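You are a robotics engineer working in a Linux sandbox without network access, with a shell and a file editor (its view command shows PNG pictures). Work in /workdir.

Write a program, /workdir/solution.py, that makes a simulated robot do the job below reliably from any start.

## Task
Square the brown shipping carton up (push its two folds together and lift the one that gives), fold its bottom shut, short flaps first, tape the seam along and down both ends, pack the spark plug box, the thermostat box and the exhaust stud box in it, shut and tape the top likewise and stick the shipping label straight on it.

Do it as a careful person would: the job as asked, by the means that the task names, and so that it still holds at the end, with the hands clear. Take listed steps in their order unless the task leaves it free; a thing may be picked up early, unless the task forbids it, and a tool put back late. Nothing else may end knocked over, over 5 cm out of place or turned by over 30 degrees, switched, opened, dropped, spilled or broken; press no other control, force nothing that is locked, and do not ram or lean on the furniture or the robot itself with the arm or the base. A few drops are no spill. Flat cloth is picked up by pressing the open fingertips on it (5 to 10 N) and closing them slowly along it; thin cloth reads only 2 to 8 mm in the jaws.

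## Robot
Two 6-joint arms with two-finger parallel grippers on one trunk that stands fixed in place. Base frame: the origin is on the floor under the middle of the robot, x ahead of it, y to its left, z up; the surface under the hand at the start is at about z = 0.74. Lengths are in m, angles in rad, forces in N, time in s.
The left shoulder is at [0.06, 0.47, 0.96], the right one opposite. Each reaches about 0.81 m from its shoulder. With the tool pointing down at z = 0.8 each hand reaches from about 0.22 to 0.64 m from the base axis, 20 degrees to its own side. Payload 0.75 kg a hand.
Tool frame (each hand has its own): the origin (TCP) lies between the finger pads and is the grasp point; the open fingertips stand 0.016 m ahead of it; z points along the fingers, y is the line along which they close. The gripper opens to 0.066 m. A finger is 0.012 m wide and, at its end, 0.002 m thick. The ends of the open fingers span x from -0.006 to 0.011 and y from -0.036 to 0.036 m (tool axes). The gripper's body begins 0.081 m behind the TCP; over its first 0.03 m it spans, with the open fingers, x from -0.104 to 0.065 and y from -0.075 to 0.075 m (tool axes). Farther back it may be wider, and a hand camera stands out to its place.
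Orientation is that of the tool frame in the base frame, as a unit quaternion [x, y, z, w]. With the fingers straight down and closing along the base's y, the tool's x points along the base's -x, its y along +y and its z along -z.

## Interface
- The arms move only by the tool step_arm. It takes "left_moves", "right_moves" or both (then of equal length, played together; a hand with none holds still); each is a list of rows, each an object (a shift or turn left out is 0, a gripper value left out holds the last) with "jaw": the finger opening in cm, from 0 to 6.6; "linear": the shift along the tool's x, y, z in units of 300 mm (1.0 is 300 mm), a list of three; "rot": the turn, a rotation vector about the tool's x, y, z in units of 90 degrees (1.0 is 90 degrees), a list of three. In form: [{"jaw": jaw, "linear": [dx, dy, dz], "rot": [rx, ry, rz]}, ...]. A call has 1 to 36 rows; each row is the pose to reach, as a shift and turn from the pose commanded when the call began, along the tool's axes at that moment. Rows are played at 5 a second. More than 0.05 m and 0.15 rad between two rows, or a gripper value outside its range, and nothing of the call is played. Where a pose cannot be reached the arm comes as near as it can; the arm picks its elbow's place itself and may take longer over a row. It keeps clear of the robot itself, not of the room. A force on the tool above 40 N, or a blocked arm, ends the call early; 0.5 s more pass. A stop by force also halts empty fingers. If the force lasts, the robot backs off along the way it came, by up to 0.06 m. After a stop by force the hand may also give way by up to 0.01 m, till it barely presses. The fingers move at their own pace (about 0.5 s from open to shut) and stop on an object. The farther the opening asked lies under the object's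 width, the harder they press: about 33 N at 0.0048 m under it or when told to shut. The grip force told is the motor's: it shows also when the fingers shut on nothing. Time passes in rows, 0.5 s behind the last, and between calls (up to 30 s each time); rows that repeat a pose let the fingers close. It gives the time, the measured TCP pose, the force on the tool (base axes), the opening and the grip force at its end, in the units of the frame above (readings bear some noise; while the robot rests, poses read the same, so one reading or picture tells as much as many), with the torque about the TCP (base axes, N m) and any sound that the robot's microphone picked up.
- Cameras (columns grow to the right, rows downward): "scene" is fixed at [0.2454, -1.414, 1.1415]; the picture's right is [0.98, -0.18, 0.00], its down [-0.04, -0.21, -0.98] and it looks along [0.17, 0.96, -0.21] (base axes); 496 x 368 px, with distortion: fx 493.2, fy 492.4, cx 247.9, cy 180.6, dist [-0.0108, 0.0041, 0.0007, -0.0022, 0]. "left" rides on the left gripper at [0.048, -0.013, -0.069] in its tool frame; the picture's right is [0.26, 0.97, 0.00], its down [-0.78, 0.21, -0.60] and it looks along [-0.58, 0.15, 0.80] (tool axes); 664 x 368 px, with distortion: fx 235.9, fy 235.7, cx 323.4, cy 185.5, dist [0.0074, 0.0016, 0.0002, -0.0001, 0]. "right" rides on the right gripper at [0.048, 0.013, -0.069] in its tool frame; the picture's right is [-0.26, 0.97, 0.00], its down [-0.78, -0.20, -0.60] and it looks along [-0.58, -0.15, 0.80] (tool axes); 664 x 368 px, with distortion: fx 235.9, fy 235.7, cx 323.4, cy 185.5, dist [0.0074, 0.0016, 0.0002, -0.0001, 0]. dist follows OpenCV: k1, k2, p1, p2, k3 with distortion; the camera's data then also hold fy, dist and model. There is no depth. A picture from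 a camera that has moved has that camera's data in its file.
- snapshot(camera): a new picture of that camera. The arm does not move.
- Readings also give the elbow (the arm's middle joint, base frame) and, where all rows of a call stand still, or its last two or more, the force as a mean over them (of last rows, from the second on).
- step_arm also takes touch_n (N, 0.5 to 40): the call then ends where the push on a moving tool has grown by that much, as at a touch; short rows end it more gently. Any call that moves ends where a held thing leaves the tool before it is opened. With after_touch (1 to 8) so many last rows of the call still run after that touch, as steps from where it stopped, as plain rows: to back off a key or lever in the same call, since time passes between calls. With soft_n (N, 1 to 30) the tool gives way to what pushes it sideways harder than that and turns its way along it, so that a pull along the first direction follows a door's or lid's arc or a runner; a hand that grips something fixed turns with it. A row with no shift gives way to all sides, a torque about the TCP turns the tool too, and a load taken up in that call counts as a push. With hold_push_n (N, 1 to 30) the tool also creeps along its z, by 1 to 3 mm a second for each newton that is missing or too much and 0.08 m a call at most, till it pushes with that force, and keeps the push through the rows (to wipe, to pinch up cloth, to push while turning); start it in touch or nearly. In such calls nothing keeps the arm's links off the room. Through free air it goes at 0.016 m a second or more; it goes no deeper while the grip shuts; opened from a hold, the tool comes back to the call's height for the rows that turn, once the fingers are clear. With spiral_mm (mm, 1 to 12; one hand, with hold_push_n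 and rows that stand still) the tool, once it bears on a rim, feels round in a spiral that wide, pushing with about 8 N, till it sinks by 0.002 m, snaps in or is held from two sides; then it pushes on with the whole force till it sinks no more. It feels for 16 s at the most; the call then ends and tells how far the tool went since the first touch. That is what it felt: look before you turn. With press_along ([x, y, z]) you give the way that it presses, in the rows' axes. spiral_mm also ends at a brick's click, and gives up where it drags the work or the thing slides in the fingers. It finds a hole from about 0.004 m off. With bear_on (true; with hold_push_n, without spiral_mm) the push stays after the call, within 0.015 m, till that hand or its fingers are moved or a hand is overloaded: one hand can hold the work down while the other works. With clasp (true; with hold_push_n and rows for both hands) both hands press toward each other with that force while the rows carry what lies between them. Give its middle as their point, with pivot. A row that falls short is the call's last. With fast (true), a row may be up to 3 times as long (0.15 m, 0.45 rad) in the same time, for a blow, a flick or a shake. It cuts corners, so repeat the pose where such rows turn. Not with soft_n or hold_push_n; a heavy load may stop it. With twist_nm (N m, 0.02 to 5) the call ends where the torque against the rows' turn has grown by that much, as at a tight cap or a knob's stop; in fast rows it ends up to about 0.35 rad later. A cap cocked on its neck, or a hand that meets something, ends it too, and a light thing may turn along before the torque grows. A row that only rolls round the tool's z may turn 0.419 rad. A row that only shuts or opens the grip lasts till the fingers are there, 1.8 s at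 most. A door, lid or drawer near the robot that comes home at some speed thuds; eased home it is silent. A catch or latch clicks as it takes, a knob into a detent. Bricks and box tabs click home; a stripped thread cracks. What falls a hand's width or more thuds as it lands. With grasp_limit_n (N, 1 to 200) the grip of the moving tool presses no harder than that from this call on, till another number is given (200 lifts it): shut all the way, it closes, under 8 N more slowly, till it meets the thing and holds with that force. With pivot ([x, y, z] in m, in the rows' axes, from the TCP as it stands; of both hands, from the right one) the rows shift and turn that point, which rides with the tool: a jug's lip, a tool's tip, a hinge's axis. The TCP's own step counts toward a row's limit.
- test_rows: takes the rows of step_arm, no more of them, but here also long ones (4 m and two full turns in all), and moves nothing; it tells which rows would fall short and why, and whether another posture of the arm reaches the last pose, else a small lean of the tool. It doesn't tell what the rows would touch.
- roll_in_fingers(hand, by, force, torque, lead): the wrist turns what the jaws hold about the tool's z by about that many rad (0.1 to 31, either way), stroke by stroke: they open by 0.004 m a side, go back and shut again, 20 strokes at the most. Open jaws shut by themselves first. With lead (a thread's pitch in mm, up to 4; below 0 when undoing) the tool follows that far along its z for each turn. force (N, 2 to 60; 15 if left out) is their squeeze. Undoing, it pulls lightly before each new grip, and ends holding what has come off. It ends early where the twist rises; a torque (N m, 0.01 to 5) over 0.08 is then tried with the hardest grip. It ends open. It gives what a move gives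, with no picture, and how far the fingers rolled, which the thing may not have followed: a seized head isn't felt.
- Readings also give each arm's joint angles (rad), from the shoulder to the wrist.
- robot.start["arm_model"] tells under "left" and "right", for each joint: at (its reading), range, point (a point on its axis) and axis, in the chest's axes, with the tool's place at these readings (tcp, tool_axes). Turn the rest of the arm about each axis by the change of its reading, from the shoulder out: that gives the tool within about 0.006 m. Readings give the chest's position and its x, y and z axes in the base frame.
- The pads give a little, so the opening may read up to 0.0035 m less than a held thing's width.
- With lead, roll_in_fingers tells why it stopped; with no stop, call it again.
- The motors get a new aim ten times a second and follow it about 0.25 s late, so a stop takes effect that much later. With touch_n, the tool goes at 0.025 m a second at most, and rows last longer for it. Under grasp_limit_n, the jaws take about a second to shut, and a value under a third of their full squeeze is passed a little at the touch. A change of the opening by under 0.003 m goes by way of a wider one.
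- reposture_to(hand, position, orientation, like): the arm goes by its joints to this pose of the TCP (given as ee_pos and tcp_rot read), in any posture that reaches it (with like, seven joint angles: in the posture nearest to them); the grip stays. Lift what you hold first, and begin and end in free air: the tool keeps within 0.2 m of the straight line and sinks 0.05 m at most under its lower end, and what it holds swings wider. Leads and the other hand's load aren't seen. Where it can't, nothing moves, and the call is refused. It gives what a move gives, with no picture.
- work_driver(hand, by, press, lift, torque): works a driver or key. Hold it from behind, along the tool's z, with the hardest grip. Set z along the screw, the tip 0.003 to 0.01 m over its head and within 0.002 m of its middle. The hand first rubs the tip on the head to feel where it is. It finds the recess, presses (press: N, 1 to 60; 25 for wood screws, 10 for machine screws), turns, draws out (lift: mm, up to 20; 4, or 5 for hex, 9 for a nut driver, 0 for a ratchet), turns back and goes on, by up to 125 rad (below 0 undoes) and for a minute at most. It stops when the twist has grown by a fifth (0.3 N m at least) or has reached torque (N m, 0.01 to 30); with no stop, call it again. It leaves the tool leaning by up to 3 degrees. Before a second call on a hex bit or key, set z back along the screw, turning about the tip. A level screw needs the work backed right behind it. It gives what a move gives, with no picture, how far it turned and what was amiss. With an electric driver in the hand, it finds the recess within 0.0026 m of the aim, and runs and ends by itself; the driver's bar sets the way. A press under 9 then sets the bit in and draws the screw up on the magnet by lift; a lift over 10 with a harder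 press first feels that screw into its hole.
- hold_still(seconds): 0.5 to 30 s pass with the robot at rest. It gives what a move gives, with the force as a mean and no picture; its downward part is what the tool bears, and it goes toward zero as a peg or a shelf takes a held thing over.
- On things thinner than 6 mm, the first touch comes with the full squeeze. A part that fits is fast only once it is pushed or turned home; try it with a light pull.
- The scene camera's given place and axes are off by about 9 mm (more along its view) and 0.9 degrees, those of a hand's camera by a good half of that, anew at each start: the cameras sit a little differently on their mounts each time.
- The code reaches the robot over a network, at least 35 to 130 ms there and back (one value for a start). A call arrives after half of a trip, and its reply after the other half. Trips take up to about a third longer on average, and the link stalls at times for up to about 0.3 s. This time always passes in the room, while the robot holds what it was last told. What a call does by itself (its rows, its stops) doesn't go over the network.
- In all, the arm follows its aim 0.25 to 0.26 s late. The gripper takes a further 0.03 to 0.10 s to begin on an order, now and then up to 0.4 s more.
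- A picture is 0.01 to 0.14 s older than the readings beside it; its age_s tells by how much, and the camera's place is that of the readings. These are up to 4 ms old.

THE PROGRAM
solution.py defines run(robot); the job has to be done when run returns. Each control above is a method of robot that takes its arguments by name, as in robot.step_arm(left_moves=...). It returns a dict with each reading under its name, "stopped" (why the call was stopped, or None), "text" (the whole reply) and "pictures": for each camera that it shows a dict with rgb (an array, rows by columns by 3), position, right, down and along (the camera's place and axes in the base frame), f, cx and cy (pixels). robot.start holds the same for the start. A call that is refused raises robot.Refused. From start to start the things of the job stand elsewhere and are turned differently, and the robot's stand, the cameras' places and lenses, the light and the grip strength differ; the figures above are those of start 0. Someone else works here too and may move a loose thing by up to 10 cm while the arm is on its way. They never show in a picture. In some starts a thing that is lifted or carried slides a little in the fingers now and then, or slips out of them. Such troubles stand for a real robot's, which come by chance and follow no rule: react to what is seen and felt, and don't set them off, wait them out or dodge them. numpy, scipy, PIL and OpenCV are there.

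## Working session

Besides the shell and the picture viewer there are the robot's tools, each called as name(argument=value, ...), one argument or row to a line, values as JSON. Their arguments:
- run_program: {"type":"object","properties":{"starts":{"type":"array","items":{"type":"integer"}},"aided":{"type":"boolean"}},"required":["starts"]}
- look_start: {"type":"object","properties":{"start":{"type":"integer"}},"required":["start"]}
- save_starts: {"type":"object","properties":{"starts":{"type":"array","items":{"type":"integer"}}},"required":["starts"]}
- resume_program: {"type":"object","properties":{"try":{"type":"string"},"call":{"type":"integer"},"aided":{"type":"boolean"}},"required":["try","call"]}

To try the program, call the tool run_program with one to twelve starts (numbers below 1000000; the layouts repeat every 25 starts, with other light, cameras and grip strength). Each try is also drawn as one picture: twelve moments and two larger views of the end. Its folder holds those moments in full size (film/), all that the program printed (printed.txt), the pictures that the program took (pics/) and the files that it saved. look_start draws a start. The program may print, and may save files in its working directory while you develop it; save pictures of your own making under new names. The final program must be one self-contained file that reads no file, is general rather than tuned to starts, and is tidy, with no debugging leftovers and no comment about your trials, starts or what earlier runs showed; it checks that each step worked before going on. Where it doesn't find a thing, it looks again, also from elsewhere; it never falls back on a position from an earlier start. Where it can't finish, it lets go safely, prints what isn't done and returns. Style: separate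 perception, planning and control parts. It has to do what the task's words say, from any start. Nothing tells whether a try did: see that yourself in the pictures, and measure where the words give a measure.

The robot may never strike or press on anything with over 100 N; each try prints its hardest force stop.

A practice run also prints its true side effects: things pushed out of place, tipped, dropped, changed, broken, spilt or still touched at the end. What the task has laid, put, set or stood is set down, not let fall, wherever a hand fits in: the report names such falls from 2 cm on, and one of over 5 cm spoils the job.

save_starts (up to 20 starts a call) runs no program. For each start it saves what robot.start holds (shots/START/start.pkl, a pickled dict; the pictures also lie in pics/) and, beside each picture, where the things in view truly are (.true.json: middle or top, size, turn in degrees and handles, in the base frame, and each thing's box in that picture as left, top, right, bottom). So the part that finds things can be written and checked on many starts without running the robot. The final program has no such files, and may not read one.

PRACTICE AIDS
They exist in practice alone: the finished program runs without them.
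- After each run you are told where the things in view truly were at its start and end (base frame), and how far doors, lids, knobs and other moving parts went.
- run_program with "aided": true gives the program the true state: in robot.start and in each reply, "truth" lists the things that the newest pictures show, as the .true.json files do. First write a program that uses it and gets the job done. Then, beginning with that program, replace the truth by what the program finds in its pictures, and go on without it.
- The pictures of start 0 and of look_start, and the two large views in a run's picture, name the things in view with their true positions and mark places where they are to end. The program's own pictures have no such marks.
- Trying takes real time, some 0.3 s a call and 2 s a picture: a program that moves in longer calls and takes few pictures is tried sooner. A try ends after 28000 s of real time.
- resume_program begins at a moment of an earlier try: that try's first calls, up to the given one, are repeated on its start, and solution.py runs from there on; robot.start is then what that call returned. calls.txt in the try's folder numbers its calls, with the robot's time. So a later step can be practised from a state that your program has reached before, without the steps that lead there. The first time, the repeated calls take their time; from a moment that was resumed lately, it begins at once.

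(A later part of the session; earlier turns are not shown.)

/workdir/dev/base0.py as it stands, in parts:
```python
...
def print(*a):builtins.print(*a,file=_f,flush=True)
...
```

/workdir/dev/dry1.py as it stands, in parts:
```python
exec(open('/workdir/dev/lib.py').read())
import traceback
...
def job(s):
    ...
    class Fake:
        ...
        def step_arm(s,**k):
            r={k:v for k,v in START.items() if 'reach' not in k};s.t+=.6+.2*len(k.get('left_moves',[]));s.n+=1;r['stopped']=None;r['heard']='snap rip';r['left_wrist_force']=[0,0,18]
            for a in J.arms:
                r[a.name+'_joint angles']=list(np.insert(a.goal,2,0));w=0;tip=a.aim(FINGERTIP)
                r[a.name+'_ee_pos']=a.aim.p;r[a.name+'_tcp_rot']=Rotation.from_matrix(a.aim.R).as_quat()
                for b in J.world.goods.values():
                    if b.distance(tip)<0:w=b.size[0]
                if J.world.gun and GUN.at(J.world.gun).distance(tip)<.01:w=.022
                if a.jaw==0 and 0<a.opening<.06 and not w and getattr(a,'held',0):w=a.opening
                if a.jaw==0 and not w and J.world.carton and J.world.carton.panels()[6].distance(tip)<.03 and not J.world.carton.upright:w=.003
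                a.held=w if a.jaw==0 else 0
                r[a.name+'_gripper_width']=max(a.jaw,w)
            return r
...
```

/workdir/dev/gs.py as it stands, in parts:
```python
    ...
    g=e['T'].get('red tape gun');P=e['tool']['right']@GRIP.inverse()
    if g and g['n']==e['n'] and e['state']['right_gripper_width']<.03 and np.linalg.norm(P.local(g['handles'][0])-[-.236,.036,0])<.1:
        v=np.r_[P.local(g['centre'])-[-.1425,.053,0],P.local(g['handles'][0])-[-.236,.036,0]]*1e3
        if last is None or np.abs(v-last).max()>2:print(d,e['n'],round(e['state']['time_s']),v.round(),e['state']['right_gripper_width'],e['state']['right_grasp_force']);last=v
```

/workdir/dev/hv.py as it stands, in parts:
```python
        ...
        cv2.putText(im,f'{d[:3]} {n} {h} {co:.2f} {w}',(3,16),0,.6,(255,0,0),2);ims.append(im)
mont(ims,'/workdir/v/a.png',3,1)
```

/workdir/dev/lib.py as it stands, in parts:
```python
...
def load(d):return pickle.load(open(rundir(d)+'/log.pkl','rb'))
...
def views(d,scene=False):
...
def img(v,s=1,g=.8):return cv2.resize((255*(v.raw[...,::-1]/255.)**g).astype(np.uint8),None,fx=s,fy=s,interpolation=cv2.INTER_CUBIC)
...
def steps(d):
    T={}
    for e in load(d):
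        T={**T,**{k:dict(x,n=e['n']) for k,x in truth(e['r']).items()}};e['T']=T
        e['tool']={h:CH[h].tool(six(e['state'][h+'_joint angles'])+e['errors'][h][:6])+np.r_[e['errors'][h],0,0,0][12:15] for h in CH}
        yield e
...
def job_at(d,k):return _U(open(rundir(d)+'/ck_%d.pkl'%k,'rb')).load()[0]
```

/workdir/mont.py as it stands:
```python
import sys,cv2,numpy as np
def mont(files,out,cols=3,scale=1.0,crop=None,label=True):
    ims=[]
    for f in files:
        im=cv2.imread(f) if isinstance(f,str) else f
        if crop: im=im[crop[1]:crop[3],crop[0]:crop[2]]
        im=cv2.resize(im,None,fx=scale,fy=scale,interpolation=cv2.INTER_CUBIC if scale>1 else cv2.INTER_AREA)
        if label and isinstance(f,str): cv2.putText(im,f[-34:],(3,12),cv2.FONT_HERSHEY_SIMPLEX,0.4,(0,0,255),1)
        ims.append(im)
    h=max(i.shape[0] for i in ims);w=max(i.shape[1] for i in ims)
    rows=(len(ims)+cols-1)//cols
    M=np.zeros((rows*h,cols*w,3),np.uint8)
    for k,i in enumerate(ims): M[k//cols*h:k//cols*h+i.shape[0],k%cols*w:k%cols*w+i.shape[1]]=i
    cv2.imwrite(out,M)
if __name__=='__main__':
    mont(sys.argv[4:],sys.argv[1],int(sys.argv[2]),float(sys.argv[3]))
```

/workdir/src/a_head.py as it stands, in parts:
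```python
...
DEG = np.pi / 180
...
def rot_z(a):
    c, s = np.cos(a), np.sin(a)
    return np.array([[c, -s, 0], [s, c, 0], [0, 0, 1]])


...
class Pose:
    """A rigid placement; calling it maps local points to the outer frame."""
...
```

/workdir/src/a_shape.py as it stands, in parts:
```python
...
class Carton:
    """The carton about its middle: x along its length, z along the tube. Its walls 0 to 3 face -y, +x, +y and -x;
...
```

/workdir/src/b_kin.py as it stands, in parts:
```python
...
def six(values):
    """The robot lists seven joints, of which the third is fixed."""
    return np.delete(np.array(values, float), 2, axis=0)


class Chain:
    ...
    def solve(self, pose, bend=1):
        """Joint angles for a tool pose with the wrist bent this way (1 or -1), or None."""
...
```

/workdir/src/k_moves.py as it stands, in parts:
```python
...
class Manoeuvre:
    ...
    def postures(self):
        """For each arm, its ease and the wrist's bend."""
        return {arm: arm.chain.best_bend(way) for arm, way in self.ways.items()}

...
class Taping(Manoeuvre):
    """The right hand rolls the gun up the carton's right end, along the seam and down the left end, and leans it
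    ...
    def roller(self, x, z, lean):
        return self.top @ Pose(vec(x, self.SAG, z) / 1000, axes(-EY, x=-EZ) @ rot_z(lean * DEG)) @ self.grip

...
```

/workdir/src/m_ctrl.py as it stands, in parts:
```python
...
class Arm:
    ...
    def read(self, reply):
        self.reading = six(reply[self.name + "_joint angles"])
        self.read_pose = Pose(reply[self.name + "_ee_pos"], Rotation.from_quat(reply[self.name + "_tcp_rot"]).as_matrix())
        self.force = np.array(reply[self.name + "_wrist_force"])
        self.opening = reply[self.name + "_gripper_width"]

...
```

```bash
cd /workdir; cat > dev/s.sh <<'E'
#!/bin/bash
# brief of runs
for d in /workdir/runs/$1*; do echo "== $(basename $d)"; grep -E "TROUBLE|Traceback|TAPE|!!|on carton|survey| in -?[0-9]" $d/out.txt | grep -v "heard snap$" | cut -c1-${2:-190}; tail -1 $d/out.txt | cut -c1-60; done
E
chmod +x dev/s.sh; dev/s.sh 055
```

```text
== 055_start26
[33 59s] survey flat (442,-183,747 -109) 0,0,0.0 gun -2,1,0.1 feeder -4,2,1.0 0,1,0.2 0,2,-0.1 0,0,-0.3 st (350,-200,740 -96) (360,0,740 -75) (360,-170,740 -59)
[114 226s] !! stopped in row 6 (right hand) the force on the tool passed its limit at 45 N (the readings are from after the stop); the commanded pose is n
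[114 226s] TROUBLE Blocked('stopped in row 6 (right hand): the force on the tool passed its limit at 45 N (th play:2099<move:2103<touch_table:2176<open_carton:2547<square_up:2536
[129 254s] !! stopped in row 6 (right hand) the force on the tool passed its limit at 40 N (the readings are from after the stop); the commanded pose is n
[129 254s] TROUBLE Blocked('stopped in row 6 (right hand): the force on the tool passed its limit at 40 N (th play:2099<move:2103<touch_table:2176<open_carton:2547<square_up:2536
[170 335s] !! stopped in row 5 (right hand) the held thing left the tool; the commanded pose is now the measured one
[302 609s] TAPE 0.49 [0.042 0 ]
[302 609s] TROUBLE Failure('the tape does not cover the seam and both ends') tape_seam:2726
[310 621s] TAPE 0.49 [0.042 0 ]
[371 764s] TAPE 1.0 [0.044 0.062]
[418 852s] spark (333,-11,767 -165) tilt 0 err None in 0,-34,-26
[440 889s] exhau (405,-36,762 104) tilt 0 err None in 41,30,-31
[446 899s] TROUBLE Failure('the thermostat box has been moved') take:2485<put_in:2708<pack:2695
[477 948s] therm (389,28,766 -77) tilt 5 err None in -25,29,-27
[569 1131s] !! heard snap, rip
[590 1185s] TAPE 1.0 [0.074 0.074]
[625 1256s] label (329,-192,845 -60) tilt 0 err 0,2,0.6 on carton 0,-37,-1 -1
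[626 1257s] CHECKPOINT 14 1256.9
== 055_start28
[33 54s] survey flat (463,-249,746 -99) 3,0,0.1 gun 1,3,0.8 feeder 0,2,0.0 2,0,1.6 1,2,0.1 5,3,-1.2 st (390,-180,740 -90) (390,0,740 -67) (400,-185,740 -62)
[150 279s] !! stopped in row 5 (left hand) the held thing left the tool; the commanded pose is now the measured one
[272 525s] TAPE 1.0 [0.046 0.064]
[330 644s] spark (363,-19,767 -159) tilt 0 err None in 0,-32,-26
[355 681s] exhau (433,-26,762 -70) tilt 8 err None in 33,30,-31
[381 719s] therm (411,29,766 -68) tilt 5 err None in -27,30,-27
[470 906s] !! heard snap, rip
[491 957s] TAPE 1.0 [0.074 0.074]
[533 1045s] label (425,-158,845 -64) tilt 0 err 1,-1,-1.0 on carton -12,35,-1 -1
[534 1046s] CHECKPOINT 14 1046.1
```

```bash
cd /workdir && sed -n '1,200p' runs/055_start26/out.txt | awk -F'[[ ]' '$2<=372' | cut -c1-175 | grep -v "CHECKPOINT\|lift\|bend"
```

```text
[30 52s] calibration [0.95 1 0.95 0.9 1 0.99 0.71 0.91 0.98 0.93 0.83 0.93 1 0.94]
[33 59s] survey flat (442,-183,747 -109) 0,0,0.0 gun -2,1,0.1 feeder -4,2,1.0 0,1,0.2 0,2,-0.1 0,0,-0.3 st (350,-200,740 -96) (360,0,740 -75) (360,-170,740 -59)
[33 59s] DONE look over the table cpu 22 04:19:19
[36 83s] therm (311,183,760 69) tilt 0 err 0,2,-0.9
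[39 89s] therm (311,183,760 69) tilt 0 err -2,2,0.3
[51 111s] therm (371,378,760 1) tilt 0 err -1,2,-1.0
[53 119s] exhau (436,202,755 131) tilt 0 err -1,2,-1.6
[55 123s] exhau (436,202,755 131) tilt 0 err -1,2,0.8
[66 141s] exhau (254,392,755 -89) tilt 0 err -4,3,-1.0
[68 147s] spark (414,88,760 157) tilt 0 err -1,3,-0.7
[70 150s] spark (414,88,760 157) tilt 0 err -1,1,0.3
[81 168s] spark (508,392,760 -90) tilt 0 err -3,3,-0.0
[84 172s] flat (442,-183,747 -109) t90 sk2 fl 0,0,0,0 err 1,1,-0.2
[94 196s] flat (354,-174,747 -88) t90 sk2 fl 0,0,0,0 err 0,1,-0.3
[101 207s] clasped 0.0004 (354,-174,747 -88) t90 sk2 fl 0,0,0,0 l lag -3,-1,-3 F 8,-10,-8 r lag -1,6,-1 F -7,-10,11
[102 209s] borne (350,-199,747 -96) t90 sk2 fl 0,0,0,0 l lag -1,-3,2 F -13,18,7 r lag 0,1,3 F 10,1,-9
[107 214s] flat (350,-199,747 -96) t90 sk2 fl 0,0,0,0 err 1,1,-0.2
[114 226s] !! stopped in row 6 (right hand) the force on the tool passed its limit at 45 N (the readings are from after the stop); the commanded pose is n
[114 226s] TROUBLE Blocked('stopped in row 6 (right hand): the force on the tool passed its limit at 45 N (th play:2099<move:2103<touch_table:2176<open_carton:2547<square_up:2
[119 232s] carton (350,-199,747 -96) t90 sk2 fl 0,0,0,0 err 1,1,0.0 sk 0 fl 0,0,0,0 mm 0.006
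[122 242s] flat (350,-199,747 -96) t90 sk2 fl 0,0,0,0 err 1,1,-0.1
[129 254s] !! stopped in row 6 (right hand) the force on the tool passed its limit at 40 N (the readings are from after the stop); the commanded pose is n
[129 254s] TROUBLE Blocked('stopped in row 6 (right hand): the force on the tool passed its limit at 40 N (th play:2099<move:2103<touch_table:2176<open_carton:2547<square_up:2
[134 260s] carton (350,-199,747 -96) t90 sk2 fl 0,0,0,0 err 1,1,-0.0 sk 0 fl 0,0,0,0 mm 0.006
[137 270s] flat (350,-199,747 -96) t90 sk2 fl 0,0,0,0 err 0,1,-0.3
[150 291s] met 0.0022 0.0032 0.0008 (351,-202,747 -96) t90 sk2 fl 0,0,0,0 l lag -5,3,-3 F -5,12,9 r lag 0,13,2 F -14,-20,13
[151 294s] squeezed (354,-199,750 -96) t90 sk5 fl 0,0,0,0 l lag -7,0,-3 F -3,14,13 r lag -1,20,5 F -4,-28,-10
[165 324s] carton (356,-183,815 -96) t90 sk73 fl 0,0,0,0 err 2,3,0.2 sk -1 fl 0,0,0,0 mm 0.025
[165 324s] DONE square the carton up cpu 46 04:24:52
[170 335s] !! stopped in row 5 (right hand) the held thing left the tool; the commanded pose is now the measured one
[171 337s] pinched right 0.0032 (353,-174,816 -98) t85 sk65 fl 0,0,-15,0 l lag 4,-1,0 F -2,2,-5 r lag 2,-3,3 F 0,-2,-10
[173 344s] stood (361,-41,870 -96) t2 sk71 fl 0,0,1,0 l lag 4,0,0 F -2,0,-2 r lag -1,-2,-5 F 3,3,7
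[178 351s] carton (361,-42,866 -96) t0 sk71 fl 0,0,1,0 err 2,1,-0.2 sk -1 fl 0,-2,-1,1 mm 0.040
[178 351s] DONE stand the carton up cpu 2 04:25:21
[186 366s] swing 90 (362,-44,866 -101) t0 sk88 fl -2,89,-2,84 l lag 3,6,-5 F -14,13,0 r lag -2,-1,-5 F -2,-1,-3
[189 370s] swing 158 (362,-43,866 -100) t0 sk88 fl -2,152,-2,152 l lag 8,9,-3 F 11,-21,8 r lag -2,-5,-2 F 5,11,-5
[191 380s] swing 70 (364,-44,866 -100) t0 sk88 fl -2,91,-2,91 l lag 1,2,11 F 15,-16,0 r lag -3,0,2 F 11,12,0
[195 385s] carton (364,-44,866 -100) t0 sk88 fl -2,91,-2,91 err 2,1,-0.5 sk 1 fl 1,-1,1,-1 mm 0.024
[195 385s] DONE fold the short flaps of the bottom cpu 2 04:26:06
[203 396s] clasped -0.0034 (366,-44,866 -100) t0 sk88 fl -2,91,-1,91 l lag -3,-4,1 F -11,15,5 r lag -2,5,-1 F -12,-18,10
[204 400s] borne (361,-4,867 -74) t0 sk87 fl -1,91,-1,91 l lag -1,-4,4 F 11,2,-7 r lag -6,8,1 F -12,-12,3
[208 406s] carton (359,-3,866 -74) t0 sk87 fl -1,91,-1,91 err 2,2,-0.7 sk 1 fl -1,-1,0,-1 mm 0.023
[213 414s] swing 0 (361,-2,866 -74) t0 sk87 fl 0,91,-1,91 l lag -2,0,1 F 20,-12,-1 r lag 0,1,1 F -6,-16,-3
[214 417s] swing 100 (363,-1,866 -75) t0 sk87 fl 90,91,87,91 l lag -8,-2,-6 F 5,1,9 r lag 3,-2,-6 F -5,-4,11
[216 426s] swing 40 (364,-3,866 -74) t0 sk88 fl 52,91,52,91 l lag 2,0,3 F -13,9,-2 r lag -3,1,2 F 7,17,-1
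[220 431s] carton (364,-3,866 -74) t0 sk88 fl 52,91,52,91 err 1,2,-0.4 sk 0 fl -1,-1,0,-1 mm 0.030
[220 431s] DONE fold the long flaps of the bottom cpu 3 04:27:10
[230 444s] clasped -0.002 (367,-5,866 -75) t0 sk88 fl 52,91,52,91 l lag -2,-2,-1 F -12,19,7 r lag -3,6,-2 F -8,-13,6
[231 449s] borne (360,-174,867 -58) t0 sk87 fl 52,91,52,91 l lag 0,-2,1 F -8,20,6 r lag -3,6,1 F -13,-6,2
[237 456s] carton (360,-175,866 -58) t0 sk87 fl 52,91,52,91 err 1,2,0.3 sk 1 fl -1,-1,0,-1 mm 0.029
[239 460s] gun err -3,0,-0.2
[251 488s] held gun true 7,-3,0 seen 4,0,-5
[256 496s] holding (360,-174,866 -58) t0 sk87 fl 90,91,90,91 l lag -4,7,-37 F 1,-4,21 r lag 3,-2,4 F -2,-1,-1
[259 501s] roll 101,-54,12 K 1,-3,-1 true 130,-2,-64 read 124,-4,-60 lean 18,-1 F 11,3,-14 fl 90,90
[260 504s] roll 101,-3,16 K -4,-2,-1 true 124,0,-14 read 113,1,-12 lean 21,-1 F 6,3,-14 fl 90,90
[260 504s] heard rip (358,-171,866 -58) t0 sk88 fl 90,91,90,91 l lag -2,8,-37 F -1,-1,19 r lag 0,6,9 F 5,-4,-14
[261 506s] roll 109,14,18 K -4,-2,-1 true 119,2,4 read 111,1,6 lean 20,0 F 3,3,-13 fl 90,90
[262 507s] roll 102,21,18 K -4,-2,-1 true 101,1,9 read 97,1,12 lean 18,0 F 3,-5,-12 fl 90,90
[263 508s] roll 88,16,18 K -4,-2,-1 true 87,5,9 read 83,3,12 lean 18,1 F 2,-6,-2 fl 90,90
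[264 510s] roll 83,-5,17 K -4,-2,-1 true 85,11,8 read 82,15,11 lean 18,1 F -3,10,17 fl 90,90
[265 514s] roll 10,-6,16 K -4,-2,-1 true 31,-2,8 read 19,6,10 lean 21,-1 F 9,-9,8 fl 90,90
[269 526s] steady (358,-171,866 -58) t0 sk88 fl 90,92,90,91 l lag -7,6,-42 F 2,-1,22 r lag 1,3,-15 F -1,-7,11
[270 529s] roll -40,-6,28 K -4,-2,-1 true -3,-10,9 read -28,4,1 lean 38,-4 F 11,-7,0 fl 90,90
[271 532s] roll -90,-6,45 K -4,-2,-1 true -60,-20,9 read -82,-2,-7 lean 55,-7 F 15,-8,-1 fl 90,90
[272 534s] roll -118,-6,50 K -4,-2,-1 true -92,-23,8 read -111,-3,-9 lean 59,-8 F 17,-9,-1 fl 90,90
[273 536s] !! heard snap
[273 536s] roll -133,0,53 K -4,-2,-1 true -111,-20,8 read -129,-2,-9 lean 61,-8 F 19,-10,-4 fl 90,90
[274 539s] roll -122,-10,59 K -4,-2,-1 true -100,-19,9 read -117,-1,-10 lean 68,-7 F 12,-6,1 fl 90,90
[275 541s] roll -106,-16,64 K -4,-2,-1 true -90,-17,8 read -106,1,-11 lean 72,-6 F -4,3,7 fl 90,90
[276 545s] roll -118,-6,50 K 8,-2,-1 true -111,-17,9 read -115,1,-3 lean 56,-6 F -13,6,-4 fl 90,90
[277 547s] roll -133,0,53 K 8,-2,-1 true -142,-24,-15 read -133,-5,-15 lean 53,-8 F 22,-11,-7 fl 90,90
[278 550s] roll -122,-10,59 K 8,-2,-1 true -133,-21,-26 read -125,-2,-24 lean 58,-7 F 9,-3,-2 fl 90,90
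[279 552s] roll -106,-16,64 K 8,-2,-1 true -127,-22,-36 read -117,-4,-31 lean 60,-7 F -3,1,0 fl 90,90
[280 553s] roll -106,-28,64 K 8,-2,-1 true -128,-22,-49 read -116,-3,-43 lean 60,-7 F -8,0,2 fl 90,90
[281 555s] roll -106,-40,64 K 8,-2,-1 true -128,-20,-59 read -115,0,-53 lean 60,-7 F -8,0,2 fl 90,90
[282 556s] roll -106,-45,64 K 8,-2,-1 true -127,-21,-65 read -115,-1,-59 lean 60,-7 F -1,-2,1 fl 90,90
[283 558s] roll -106,-46,58 K 8,-2,-1 true -128,-17,-57 read -115,2,-50 lean 54,-6 F -24,10,-7 fl 90,90
[284 561s] roll -106,-50,50 K 8,-2,-1 true -128,-18,-59 read -113,2,-52 lean 46,-7 F -20,10,-6 fl 90,90
[285 564s] roll -106,-53,42 K 8,-2,-1 true -128,-18,-59 read -114,1,-54 lean 39,-6 F -18,10,-6 fl 90,90
[286 567s] roll -160,-50,42 K 8,-2,-1 true -172,-20,-66 read -158,-1,-60 lean 41,-7 F 20,-11,-7 fl 90,90
[292 594s] gun down [0.003 -0.001 0.002] (358,-172,866 -58) t0 sk88 fl 90,92,90,91 l lag 3,0,1 F 10,-3,4 r lag -3,1,-1 F -6,3,8
[296 602s] gun err -4,1,-0.0
[299 606s] carton (358,-172,866 -58) t0 sk88 fl 90,92,90,91 err 2,0,0.2 sk 0 fl 0,-1,0,-1 mm 0.023
[302 609s] TAPE 0.49 [0.042 0 ]
[302 609s] TROUBLE Failure('the tape does not cover the seam and both ends') tape_seam:2726
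[307 615s] carton (358,-171,866 -58) t0 sk88 fl 90,92,90,91 err 1,0,0.2 sk 0 fl 0,-1,0,-1 mm 0.024
[310 621s] TAPE 0.49 [0.042 0 ]
[312 626s] gun err -2,1,0.1
[326 655s] held gun true 1,-3,-1 seen -1,0,-2
[331 663s] holding (358,-171,866 -58) t0 sk88 fl 90,92,90,91 l lag -5,8,-38 F 1,-7,20 r lag 0,0,-1 F -4,-3,-4
[333 667s] roll 101,-54,12 K -1,-1,-1 true 128,2,-60 read 122,1,-58 lean 17,-1 F 10,5,-11 fl 90,90
[334 670s] roll 101,-3,16 K -4,1,-1 true 121,1,-2 read 112,5,-1 lean 20,0 F 4,1,-11 fl 90,90
[334 670s] heard rip, rip (358,-168,866 -56) t0 sk88 fl 90,92,90,91 l lag -4,8,-38 F 0,-3,18 r lag -2,3,-2 F 3,-3,-11
[335 672s] roll 109,14,18 K -4,1,-1 true 108,7,9 read 106,5,11 lean 17,2 F 3,2,-13 fl 90,90
[336 673s] roll 102,21,18 K -4,1,-1 true 98,5,15 read 96,4,18 lean 17,1 F 2,2,-13 fl 90,90
[337 675s] roll 88,16,18 K -4,1,-1 true 85,2,9 read 83,2,12 lean 17,0 F 3,-4,-2 fl 90,90
[338 677s] roll 83,-5,17 K -4,1,-1 true 85,7,8 read 82,13,9 lean 17,1 F -2,6,18 fl 90,90
[339 681s] roll 10,-6,16 K -4,1,-1 true 19,3,8 read 14,10,10 lean 18,0 F 7,-9,4 fl 90,90
[343 693s] steady (358,-168,866 -56) t0 sk88 fl 90,92,90,91 l lag -4,8,-43 F -3,4,23 r lag 0,-1,-16 F -1,-6,8
[344 695s] roll -40,-6,28 K -4,1,-1 true -21,-3,8 read -31,4,5 lean 33,-2 F 10,-6,4 fl 90,90
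[345 698s] roll -90,-6,45 K -4,1,-1 true -67,-8,9 read -83,-1,-1 lean 53,-4 F 16,-8,0 fl 90,90
[346 701s] roll -118,-6,50 K -4,1,-1 true -96,-6,9 read -111,1,-3 lean 58,-4 F 15,-8,1 fl 90,90
[347 703s] roll -133,0,53 K -4,1,-1 true -134,-11,-15 read -135,-5,-12 lean 52,-5 F 19,-11,-6 fl 90,90
[348 706s] roll -122,-10,59 K -4,1,-1 true -126,-13,-32 read -127,-7,-29 lean 57,-4 F 13,-10,-4 fl 90,90
[349 708s] roll -106,-16,64 K -4,1,-1 true -126,-9,-47 read -117,-1,-33 lean 56,-4 F -10,2,3 fl 90,90
[350 709s] roll -106,-28,64 K -4,1,-1 true -126,-10,-60 read -117,-1,-45 lean 56,-4 F -9,-1,3 fl 90,90
[351 711s] roll -106,-40,64 K -4,1,-1 true -126,-10,-70 read -117,-1,-56 lean 56,-5 F -10,1,2 fl 90,90
[352 713s] roll -106,-46,58 K -4,1,-1 true -126,-8,-65 read -115,1,-52 lean 50,-5 F -24,12,-8 fl 90,90
[353 716s] !! heard snap
[353 716s] roll -106,-50,50 K -4,1,-1 true -126,-9,-67 read -114,-1,-57 lean 42,-4 F -22,11,-5 fl 90,90
[354 719s] roll -106,-53,42 K -4,1,-1 true -133,-8,-64 read -118,0,-56 lean 34,-4 F -23,9,-3 fl 90,90
[355 722s] roll -160,-50,42 K -4,1,-1 true -174,-5,-68 read -161,2,-59 lean 36,-5 F 18,-10,-6 fl 90,90
[361 748s] gun down [0.008 -0.005 0.004] (358,-168,866 -56) t0 sk88 fl 90,92,90,91 l lag 2,0,2 F 8,-2,0 r lag -8,5,-3 F -8,4,10
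[365 756s] gun err -4,-1,-0.5
[368 760s] carton (358,-168,866 -56) t0 sk88 fl 90,92,90,91 err 1,1,0.0 sk 0 fl 0,-1,0,-1 mm 0.020
[371 764s] TAPE 1.0 [0.044 0.062]
[371 764s] DONE tape the seam of the bottom cpu 10 04:36:14
```

```bash
cd /workdir && export OMP_NUM_THREADS=1 && cat > /tmp/a.py <<'E'
exec(open('/workdir/dev/lib.py').read())
V=views('055_start26')
ims=[img(v) for v in V if v.n in(301,302,370,371)]
cv2.imwrite('/workdir/v/a.png',np.vstack([np.hstack(ims[:2]),np.hstack(ims[2:])]))
del V
for d in('055_start26','055_start28','054_start19'):
  print(d,' '.join('%d:%s:%.1f:%.0f'%(e['n'],e['r'].get('heard','').replace('rip','r').replace(', ',''),e['r']['right_gripper_width']*1e3,e['r']['right_grasp_force']) for e in load(d) if 'right_grasp_force' in e['r'] and e['r']['right_grasp_force']>15 and .018<e['r']['right_gripper_width']<.03 and e['r']['left_wrist_force'][2]>14))
E
python3 /tmp/a.py; grep -h "roll \|held gun\|snap" runs/055_start26/out.txt | tail -22 | cut -c1-110;  grep -h "roll \|held gun\|snap" runs/055_start28/out.txt | cut -c1-110
```

```text
055_start26 256::22.0:33 257::22.0:33 258::22.0:33 259::22.0:33 260:r:22.0:33 261::22.0:33 262::22.0:33 263::22.0:32 264:r:22.0:33 265:rr:22.0:33 269::22.3:34 270:r:23.0:33 271::23.4:33 272::23.4:33 273:snap:23.4:33 274::23.4:33 275::23.4:33 276::22.7:33 277::22.0:33 278::22.0:33 279::22.0:33 280::22.0:33 281::22.0:33 282::22.0:33 283::22.0:33 284::22.0:33 285::22.0:33 286::22.0:33 287::22.0:33 331::22.0:33 332::22.0:32 333::22.0:33 334:rr:22.0:33 335::22.0:33 336::22.0:33 337::22.0:33 338:r:22.0:34 339:rr:22.0:33 343::22.0:33 344:rr:22.3:33 345:rr:22.7:33 346:rr:23.0:33 347::22.0:33 348:r:22.0:33 349:r:23.0:33 350::23.0:33 351::23.0:33 352::23.0:33 353:snap:23.0:33 354::23.0:33 355::23.0:33 356::22.7:33 546::22.0:32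 547::22.0:33 548::22.0:34 549::22.0:33 550:rrrr:22.0:33 551::22.0:33 552::22.0:33 553::22.0:33 554:r:22.0:33 555:rr:22.0:33 561::22.0:32 562:r:22.0:33 563:r:22.3:33 564:rr:22.3:33 565::22.0:34 566::22.0:32 567:r:22.7:33 568:r:22.7:33 569:snapr:22.7:33 570::22.7:34 571::23.0:32 572:snap:23.0:33 573::23.0:33 574::23.0:33 575::23.0:33
055_start28 229::21.9:30 230::21.9:30 231::21.9:30 232:rr:22.2:30 233::21.9:30 234::21.9:30 235::21.9:30 236:r:21.9:30 237:rr:21.9:30 243::21.9:30 244:rr:21.9:30 245:r:22.2:30 246:rr:22.5:30 247::21.9:30 248::21.9:30 249:r:22.8:30 250:r:22.8:30 251::22.8:30 252::22.8:30 253::22.8:30 254::22.8:30 255:snap:22.8:30 256::22.8:30 257::22.8:30 450::21.9:30 451::21.9:30 452:r:21.9:30 453:rr:21.9:30 454::21.9:30 455::21.9:30 456::21.9:30 457:r:21.9:30 458:rr:21.9:30 462::21.9:31 463:rr:21.9:30 464:rr:21.9:30 465:r:22.2:30 466::21.9:30 467::21.9:29 468:r:22.8:30 469:r:23.1:30 470:snapr:23.1:30 471:r:23.1:30 472::23.1:30 473::23.1:30 474:snap:23.1:30 475::23.1:30 476::23.1:30
054_start19 422::22.0:33 423::22.0:33 424::22.0:33 425:rrr:22.0:33 426::22.0:33 427::22.0:33 428::22.0:33 429:r:22.0:33 430:rr:22.0:33 434:r:22.0:33 435:r:22.0:33 436:rr:22.0:33 437:r:22.0:33 438::22.0:33 439::22.0:33 440:r:22.7:33 441:r:22.7:33 442:snapr:22.7:32 443::22.7:33 444::22.7:33 445::22.7:33 446:snap:22.7:34 447::22.7:33 448::22.7:33
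[549 1083s] roll 101,-54,12 K 0,-1,-2 true 125,0,-57 read 121,3,-56 lean 17,-1 F 7,1,-10 fl 90,90
[550 1088s] roll 101,-3,16 K 1,-1,-2 true 119,3,1 read 114,6,1 lean 21,0 F 7,2,-9 fl 90,90
[551 1090s] roll 109,14,18 K 1,-1,-2 true 105,3,11 read 107,4,13 lean 18,0 F 2,2,-13 fl 90,90
[552 1092s] roll 102,21,18 K 1,-1,-2 true 102,3,19 read 101,5,20 lean 19,-1 F 2,2,-12 fl 90,90
[553 1093s] roll 88,16,18 K 1,-1,-2 true 83,-1,12 read 84,2,14 lean 18,-1 F 2,1,2 fl 90,90
[554 1096s] roll 83,-5,17 K 1,-1,-2 true 83,4,8 read 84,10,9 lean 18,0 F -2,0,13 fl 90,90
[555 1099s] roll 10,-6,16 K 1,-1,-2 true 14,6,8 read 17,12,9 lean 18,0 F 9,-10,5 fl 90,90
[562 1116s] roll -40,-6,28 K 1,-1,-2 true -29,-1,7 read -31,6,7 lean 32,-1 F 10,-9,4 fl 90,90
[563 1118s] roll -90,-6,45 K 1,-1,-2 true -77,-6,7 read -84,3,2 lean 51,-2 F 15,-8,3 fl 90,90
[564 1121s] roll -118,-6,50 K 1,-1,-2 true -104,-5,8 read -112,3,1 lean 56,-3 F 17,-10,1 fl 90,90
[565 1123s] roll -133,0,53 K 1,-1,-2 true -134,-9,-8 read -135,-2,-8 lean 53,-3 F 20,-10,-4 fl 90,90
[566 1126s] roll -122,-10,59 K 1,-1,-2 true -127,-12,-22 read -126,-4,-20 lean 58,-4 F 11,-6,-1 fl 90,90
[567 1128s] roll -106,-16,64 K 1,-1,-2 true -127,-14,-40 read -116,-2,-30 lean 58,-5 F -10,2,1 fl 90,90
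[568 1130s] roll -106,-28,64 K 1,-1,-2 true -126,-12,-51 read -115,-1,-40 lean 58,-5 F 12,-11,1 fl 90,90
[569 1131s] !! heard snap, rip
[569 1131s] roll -106,-40,64 K 1,-1,-2 true -126,-12,-62 read -115,1,-51 lean 58,-5 F -8,1,2 fl 90,90
[570 1132s] roll -106,-47,64 K 1,-1,-2 true -125,-14,-71 read -115,-2,-60 lean 58,-5 F -9,2,0 fl 90,90
[571 1135s] roll -106,-46,58 K 1,-1,-2 true -126,-11,-60 read -114,3,-49 lean 52,-5 F -24,10,-11 fl 90,90
[572 1138s] !! heard snap
[572 1138s] roll -106,-50,50 K 1,-1,-2 true -126,-9,-60 read -112,2,-51 lean 44,-4 F -22,10,-10 fl 90,90
[573 1140s] roll -106,-53,42 K 1,-1,-2 true -131,-10,-61 read -115,2,-52 lean 36,-4 F -20,9,-9 fl 90,90
[574 1144s] roll -160,-50,42 K 1,-1,-2 true -177,-9,-65 read -161,2,-56 lean 37,-5 F 19,-10,-4 fl 90,90
[222 417s] held gun true 2,-4,-1 seen 2,0,-5
[231 430s] roll 101,-54,12 K -3,-3,0 true 126,0,-58 read 123,2,-55 lean 16,-2 F 11,5,-14 fl 90,90
[232 434s] roll 101,-3,16 K -2,-2,-1 true 121,3,2 read 113,5,2 lean 21,0 F 7,5,-10 fl 90,90
[233 435s] roll 109,14,18 K -2,-2,-1 true 106,7,12 read 106,4,13 lean 18,1 F 2,4,-12 fl 90,90
[234 436s] roll 102,21,18 K -2,-2,-1 true 98,6,20 read 99,4,21 lean 18,1 F 2,-3,-11 fl 90,90
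[235 438s] roll 88,16,18 K -2,-2,-1 true 83,7,12 read 85,4,13 lean 18,1 F 3,-2,0 fl 90,90
[236 440s] roll 83,-5,17 K -2,-2,-1 true 82,11,8 read 82,14,9 lean 18,1 F -2,6,16 fl 90,90
[237 444s] roll 10,-6,16 K -2,-2,-1 true 16,3,8 read 17,8,9 lean 18,0 F 7,-6,5 fl 90,90
[244 459s] roll -40,-6,28 K -2,-2,-1 true -32,3,8 read -32,8,8 lean 31,0 F 9,-7,3 fl 90,90
[245 462s] roll -90,-6,45 K -2,-2,-1 true -76,-2,7 read -83,6,2 lean 51,-1 F 13,-8,2 fl 90,90
[246 465s] roll -118,-6,50 K -2,-2,-1 true -108,-4,8 read -114,4,1 lean 56,-1 F 14,-8,0 fl 90,90
[247 467s] roll -133,0,53 K -2,-2,-1 true -135,-9,-11 read -136,1,-11 lean 53,-3 F 17,-9,-5 fl 90,90
[248 469s] roll -122,-10,59 K -2,-2,-1 true -125,-12,-25 read -126,-2,-25 lean 59,-3 F 9,-6,-3 fl 90,90
[249 472s] roll -106,-16,64 K -2,-2,-1 true -126,-12,-41 read -116,3,-31 lean 58,-4 F -7,1,1 fl 90,90
[250 473s] roll -106,-28,64 K -2,-2,-1 true -126,-11,-55 read -116,4,-44 lean 58,-4 F -6,-2,1 fl 90,90
[251 475s] roll -106,-40,64 K -2,-2,-1 true -125,-11,-65 read -116,4,-54 lean 58,-4 F -7,0,1 fl 90,90
[252 476s] roll -106,-44,64 K -2,-2,-1 true -126,-12,-70 read -115,3,-59 lean 58,-4 F -6,2,1 fl 90,90
[253 478s] roll -106,-46,58 K -2,-2,-1 true -126,-11,-61 read -114,5,-51 lean 52,-4 F -22,12,-8 fl 90,90
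[254 481s] roll -106,-50,50 K -2,-2,-1 true -127,-12,-63 read -114,4,-53 lean 44,-4 F -21,10,-7 fl 90,90
[255 484s] !! heard snap
[255 484s] roll -106,-53,42 K -2,-2,-1 true -130,-11,-62 read -115,4,-55 lean 36,-3 F -20,10,-5 fl 90,90
[256 487s] roll -160,-50,42 K -2,-2,-1 true -176,-10,-66 read -161,4,-58 lean 37,-4 F 17,-10,-5 fl 90,90
[442 846s] held gun true 2,-1,-2 seen 1,0,-6
[452 861s] roll 101,-54,12 K -1,-2,-2 true 124,4,-53 read 122,3,-53 lean 16,0 F 5,5,-9 fl 90,90
[453 866s] roll 101,-3,16 K -1,-2,-2 true 120,5,1 read 115,3,0 lean 20,1 F 6,3,-10 fl 90,90
[454 868s] roll 109,14,18 K -1,-2,-2 true 114,6,13 read 113,4,13 lean 19,1 F 4,4,-10 fl 90,90
[455 869s] roll 102,21,18 K -1,-2,-2 true 105,5,21 read 106,4,20 lean 19,0 F 2,3,-13 fl 90,90
[456 871s] roll 88,16,18 K -1,-2,-2 true 90,6,16 read 91,4,15 lean 18,1 F 2,-1,0 fl 90,90
[457 873s] roll 83,-5,17 K -1,-2,-2 true 89,10,8 read 89,12,7 lean 19,1 F -2,-1,10 fl 90,90
[458 877s] roll 10,-6,16 K -1,-2,-2 true 18,7,8 read 20,12,8 lean 18,1 F 8,-8,5 fl 90,90
[463 891s] roll -40,-6,28 K -1,-2,-2 true -26,2,7 read -27,7,7 lean 31,0 F 10,-6,3 fl 90,90
[464 894s] roll -90,-6,45 K -1,-2,-2 true -78,1,7 read -79,8,5 lean 49,0 F 12,-7,2 fl 90,90
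[465 897s] roll -118,-6,50 K -1,-2,-2 true -103,0,7 read -107,5,3 lean 55,0 F 15,-8,3 fl 90,90
[466 899s] roll -133,0,53 K -1,-2,-2 true -130,-2,-8 read -130,0,-7 lean 54,0 F 18,-9,-2 fl 90,90
[467 901s] roll -122,-10,59 K -1,-2,-2 true -127,0,-20 read -125,3,-17 lean 58,1 F 14,-9,-2 fl 90,90
[468 903s] roll -106,-16,64 K -1,-2,-2 true -126,-5,-36 read -115,6,-24 lean 58,-1 F -5,0,1 fl 90,90
[469 905s] roll -106,-28,64 K -1,-2,-2 true -127,-7,-51 read -114,6,-37 lean 57,-1 F -6,-1,1 fl 90,90
[470 906s] !! heard snap, rip
[470 906s] roll -106,-40,64 K -1,-2,-2 true -127,-5,-63 read -114,7,-49 lean 57,-2 F -1,-3,0 fl 90,90
[471 907s] roll -106,-49,64 K -1,-2,-2 true -127,-6,-72 read -113,8,-58 lean 57,-2 F -8,1,2 fl 90,90
[472 910s] roll -106,-46,58 K -1,-2,-2 true -127,-11,-62 read -112,4,-49 lean 51,-3 F -21,9,-12 fl 90,90
[473 912s] roll -106,-50,50 K -1,-2,-2 true -129,-11,-63 read -112,4,-51 lean 43,-3 F -18,9,-10 fl 90,90
[474 915s] !! heard snap
[474 915s] roll -106,-53,42 K -1,-2,-2 true -133,-11,-62 read -115,4,-53 lean 35,-3 F -19,9,-8 fl 90,90
[475 918s] roll -160,-50,42 K -1,-2,-2 true -173,-11,-67 read -155,5,-58 lean 37,-4 F 16,-10,-1 fl 90,90
```

View /workdir/v/a.png

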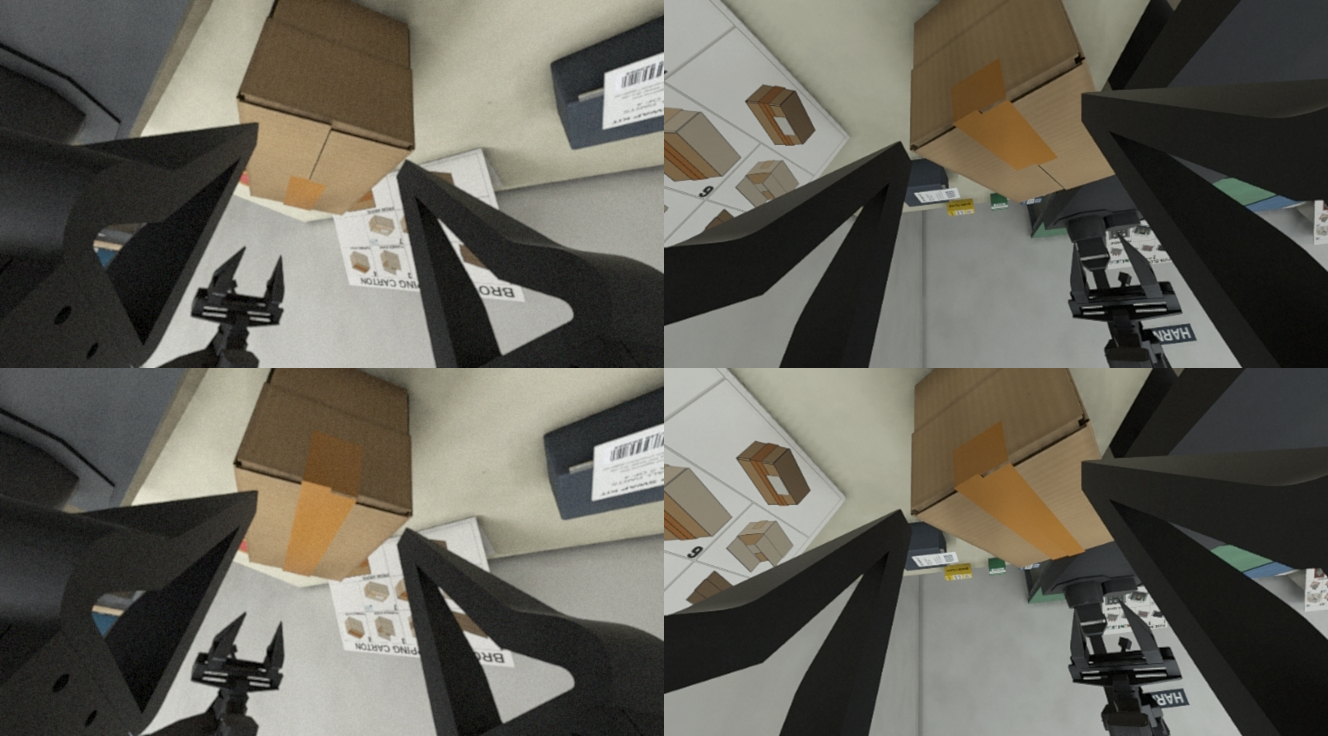

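```bash
cd /workdir && export OMP_NUM_THREADS=1 && cat > /tmp/a.py <<'E'
exec(open('/workdir/dev/lib.py').read())
for e in steps('055_start26'):
    if e['n'] in(111,112,113,114,127,128,129,143,144,145,146,147,148,149,150,151):
        s=e['state'];print(e['n'],len(e['args'].get('left_moves',[])),e['tool']['right'].p,s['right_wrist_force'],six(s['right_joint angles'])/DEG, (e['r'].get('stopped') or '')[:20])
J=job_at('055_start26',4);l,r=J.arms
for h in(.866,.792):
  for st in((.36,-.17,-59),(.40,-.185,-62)):
    p=Taping(J.arms,Carton(Pose((st[0],st[1],h),rot_z(st[2]*DEG))))
    b=p.postures[r][1];print(h,st,p.postures[r])
    for s in[(83,-5,17),(83,-5,10),(10,-6,16),(10,-6,10),(-100,-4,16),(-100,-4,10),(-105,0,35),(-118,0,50)]:
        q=r.chain.solve(p.roller(*s),b);print('  ',s,None if q is None else (q/DEG).round())
E
python3 /tmp/a.py; cat src/l_layout.py | sed -n 1,110p
```

```text
111 1 [ 0.3378 -0.3762  0.7784] [4.3, -0.2, 6.9] [  4.9274  15.5272 138.0828  44.175   30.023  -29.3927] 
112 1 [ 0.3369 -0.3768  0.7777] [9.8, 0.4, -5.2] [  4.9274  15.5845 138.1974  44.0032  29.9084 -29.2781] 
113 1 [ 0.3364 -0.3772  0.7775] [9.6, 0.4, -5.9] [  4.9274  15.5272 138.312   43.8886  29.7938 -29.1063] 
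114 6 [ 0.3336 -0.3775  0.7654] [-3.8, -0.1, 2.3] [  4.8128  17.8763 138.885   47.8993  27.903  -32.7732] stopped in row 6 (ri
127 1 [ 0.3381 -0.3768  0.7785] [4.2, -1.1, 2.5] [  4.9847  15.4126 138.1974  44.1178  29.6219 -29.2208] 
128 1 [ 0.3368 -0.3757  0.7786] [3.9, 0.0, 4.2] [  4.9847  15.4126 138.312   44.5761  29.9084 -30.023 ] 
129 6 [ 0.3357 -0.3759  0.7656] [-2.7, -0.2, 1.5] [  4.8128  18.2201 138.312   48.1285  28.4187 -33.5753] stopped in row 6 (ri
143 1 [ 0.3368 -0.3761  0.7793] [-0.5, -0.2, -6.3] [  4.9847  15.298  138.1974  43.8886  30.1949 -29.2208] 
144 6 [ 0.3385 -0.3766  0.7656] [-13.1, -7.2, 32.3] [  4.6983  18.2774 138.1974  48.7014  28.0176 -33.6899] 
145 6 [ 0.3386 -0.3764  0.7657] [-13.3, -9.2, 33.8] [  4.6983  18.2774 138.1974  48.816   28.0176 -33.9191] 
146 6 [ 0.3363 -0.3694  0.7713] [-3.1, -0.9, -10.2] [  6.3025  17.1887 137.7963  45.722   29.2208 -29.7938] 
147 1 [ 0.3394 -0.3697  0.7741] [11.6, 1.2, -8.5] [  6.4171  16.3866 138.1974  46.6961  28.1895 -30.5959] 
148 1 [ 0.3373 -0.3695  0.7744] [9.3, 1.8, -9.0] [  6.4171  16.272  138.312   46.295   28.5906 -30.5959] 
149 1 [ 0.3366 -0.3703  0.7741] [9.8, 0.6, -8.1] [  6.4171  16.272  138.312   45.6074  28.5906 -29.5073] 
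150 6 [ 0.3378 -0.3644  0.7721] [-14.3, -20.1, 13.1] [  8.1933  16.6731 137.9109  44.9199  27.502  -26.5279] 
151 9 [ 0.34   -0.3595  0.7797] [-4.0, -28.0, -9.7] [  9.7976  15.1261 137.3953  41.3103  27.7885 -21.4859] 
0.866 (0.36, -0.17, -59) (np.float64(0.08286246781010864), 1)
   (83, -5, 17) [  46.  -16.  119.  -48.   30. -142.]
   (83, -5, 10) [  39.  -18.  120.  -30.   25. -157.]
   (10, -6, 16) [  59.  -12.  114.  -56.   40. -128.]
   (10, -6, 10) [  54.  -14.  116.  -48.   34. -132.]
   (-100, -4, 16) [  75.    1.  101.  -59.   54. -118.]
   (-100, -4, 10) [  71.   -3.  105.  -56.   48. -117.]
   (-105, 0, 35) [  84.   15.   87.  -66.   70. -126.]
   (-118, 0, 50) [  89.   29.   73.  -71.   81. -135.]
0.866 (0.4, -0.185, -62) (np.float64(0.06837929596512748), 1)
   (83, -5, 17) [  40.  -13.  116.  -45.   28. -146.]
   (83, -5, 10) [  33.  -14.  116.  -25.   23. -162.]
   (10, -6, 16) [  53.   -9.  111.  -54.   37. -131.]
   (10, -6, 10) [  47.  -11.  113.  -45.   31. -137.]
   (-100, -4, 16) [  68.    2.   99.  -58.   51. -121.]
   (-100, -4, 10) [  65.   -1.  102.  -55.   45. -120.]
   (-105, 0, 35) [  78.   16.   85.  -66.   68. -128.]
   (-118, 0, 50) [  84.   30.   72.  -71.   79. -136.]
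0.792 (0.36, -0.17, -59) (np.float64(0.10303349643949072), 1)
   (83, -5, 17) [  46.  -11.  129.  -75.   23. -112.]
   (83, -5, 10) [  39.  -13.  130.  -63.   13. -122.]
   (10, -6, 16) [  59.   -6.  124.  -74.   33. -105.]
   (10, -6, 10) [  54.   -9.  126.  -71.   26. -106.]
   (-100, -4, 16) [  75.    5.  110.  -69.   48. -102.]
   (-100, -4, 10) [ 71.   1. 114. -69.  41. -99.]
   (-105, 0, 35) [  84.   19.   95.  -71.   66. -114.]
   (-118, 0, 50) [  89.   34.   80.  -73.   78. -124.]
0.792 (0.4, -0.185, -62) (np.float64(0.07021724263467011), 1)
   (83, -5, 17) [  40.   -8.  125.  -74.   20. -114.]
   (83, -5, 10) [  33.   -9.  126.  -59.   11. -127.]
   (10, -6, 16) [  53.   -4.  121.  -74.   30. -108.]
   (10, -6, 10) [  47.   -6.  123.  -70.   23. -109.]
   (-100, -4, 16) [  68.    6.  108.  -69.   45. -105.]
   (-100, -4, 10) [  65.    3.  112.  -69.   38. -102.]
   (-105, 0, 35) [  78.   20.   94.  -71.   63. -115.]
   (-118, 0, 50) [  84.   34.   79.  -74.   75. -125.]


# =============================================================================
# Planning: where on the table to work
# =============================================================================

def appraise(make, fixtures, at_least):
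    """The least merit of the manoeuvres that a function yields, and those; it gives up below at_least."""
    merit, manoeuvres = 1.0, []
    try:
        for manoeuvre in make():
            manoeuvres.append(manoeuvre)
            merit = min(merit, manoeuvre.merit(fixtures, at_least))
            if merit <= at_least:
                break
    except Failure:
        merit = -np.inf
    return merit, manoeuvres


def choose(options, fixtures, what):
    """Of options, each a cost and a function that yields manoeuvres, the manoeuvres with the best merit less cost."""
    best, chosen = -2.5, None
    for cost, make in sorted(options, key=lambda option: option[0]):
        if 1 - cost > best:
            merit, manoeuvres = appraise(make, fixtures, best + cost)
            if merit - cost > best:
                best, chosen = merit - cost, manoeuvres
    if not chosen:
        raise Failure(f"there is no room or reach for {what}")
    return chosen


def upright_carton(station, on_flaps):
    return Carton(station, flaps=[[0] * 4, [0 if on_flaps else np.pi / 2] * 4]).resting()


def stations(table, ideal, xs, ys, yaws):
    """Places for the carton on the table, each with a cost for being off the ideal and for a corner that overhangs."""
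    for place in product(xs, ys, vec(*yaws) * DEG):
        overhang = table.distance(Block(on_table(*place), (LENGTH + 0.02, WIDTH + 0.02, 0)).corners).max()
        if overhang < 0.04:
            yield np.linalg.norm((place - ideal) * (4, 4, 1.2)) + 12 * overhang, on_table(*place)


def plan_taping_station(arms, table, fixtures):
    def work(station):
        for on_flaps in (False, True):
            carton = upright_carton(station, on_flaps).folded(np.pi / 2, np.pi / 2)
            taping = Taping(arms, carton)
            yield from (taping, taping.steadying, carrying(arms, carton, station))
    places = stations(table, vec(0.36, -0.17, -59 * DEG), np.arange(0.34, 0.45, 0.02), np.arange(-0.2, -0.15, 0.015), (-56, -59, -62, -65))
    manoeuvres = choose([(cost, partial(work, station)) for cost, station in places], fixtures, "taping")
    return station_of(manoeuvres[0].cartons[0]), manoeuvres


def plan_folding_station(arms, table, fixtures, taping_station):
    def work(station):
        low, tall = upright_carton(station, False), upright_carton(station, True)
        yield LongFolding(arms, low.folded(np.pi / 2, Splaying.REST))
        yield Splaying(arms, low)
        yield ShortFolding(arms, low)
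        yield ShortFolding(arms, Carton(tall.pose, SPRUNG_BACK))
        yield LongFolding(arms, tall.folded(np.pi / 2, 0))
        yield carrying(arms, low.folded(np.pi / 2, 0), taping_station)
        yield turning_over(arms, upright_carton(taping_station, True).folded(np.pi / 2, np.pi / 2), station)
    places = stations(table, vec(0.36, 0, -75 * DEG), np.arange(0.3, 0.45, 0.015), np.arange(-0.1, 0.05, 0.02), (-91, -83, -75, -67, -59))
    manoeuvres = choose([(cost, partial(work, station)) for cost, station in places], fixtures, "folding")
    return station_of(manoeuvres[0].carton), manoeuvres


def station_of(carton):
    return on_table(*carton.pose.p[:2], carton.pose.yaw)


def plan_standing(arms, fixtures, carton, station):
    """A Standing that ends at the station or, where that is cramped, short of it."""
    def work(arm, goal, slant, camera_up):
        yield Standing(arm, carton, goal, slant * DEG, camera_up)
    goals = [(0, station)] + [(5 * short, on_table(*(station.p - short * EY)[:2], carton.pose.yaw)) for short in (0.04, 0.08)]
    grips = ((30, False), (20, False), (10, False), (42, False), (42, True), (30, True), (20, True))
    options = [(0.005 * abs(slant - 30) + cost, partial(work, arm, goal, slant, camera_up))
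               for arm in arms for cost, goal in goals for slant, camera_up in grips]
    return choose(options, fixtures, "standing the carton up")[0]


def erecting(arms, fixtures, flat, station):
    """The manoeuvres that take the carton from where it lies flat to its station."""
    yield Squaring(arms, flat)
    yield plan_standing(arms, fixtures, Squaring.result(flat), station)


def plan_squaring_station(arms, table, fixtures, station):
    places = stations(table, vec(0.37, -0.18, -90 * DEG), (0.32, 0.335, *np.arange(0.35, 0.46, 0.02)), (-0.22, -0.2, -0.18, -0.16), (-96, -90, -84, -76))
    manoeuvres = choose([(cost, partial(erecting, arms, fixtures, flat, station)) for cost, flat in places], fixtures, "squaring")
    return manoeuvres[0].flat, manoeuvres


def plan_sliding(arms, world, flat, goal):
    """A Shifting that takes the flat carton to the goal; where the hands cannot do that, a Sliding toward it."""
    def off(pose):
        return np.linalg.norm([*(pose.p - goal.p), 0.2 * wrap(pose.yaw - goal.yaw)])

    def spare(pose):
        sheet = Block(pose, (2 * FLAT_HALF, 2 * (LONG_CREASE + FLAP), 0.002)).spheres
        return min(0.012, sheet.gaps(world.fixtures[len(ROBOT_STAND):]).min()) - world.table.distance(pose.p - 0.06 * EX)

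    def ways():
        yield from (Shifting(arms, flat, goal, dips) for dips in product((70, 58), (90, 75, 105, 60)))
        shoves = [Shove(edge * np.pi / 2, aside, distance) for edge in range(4) for aside in (-1, -0.4, 0, 0.4, 1)
```

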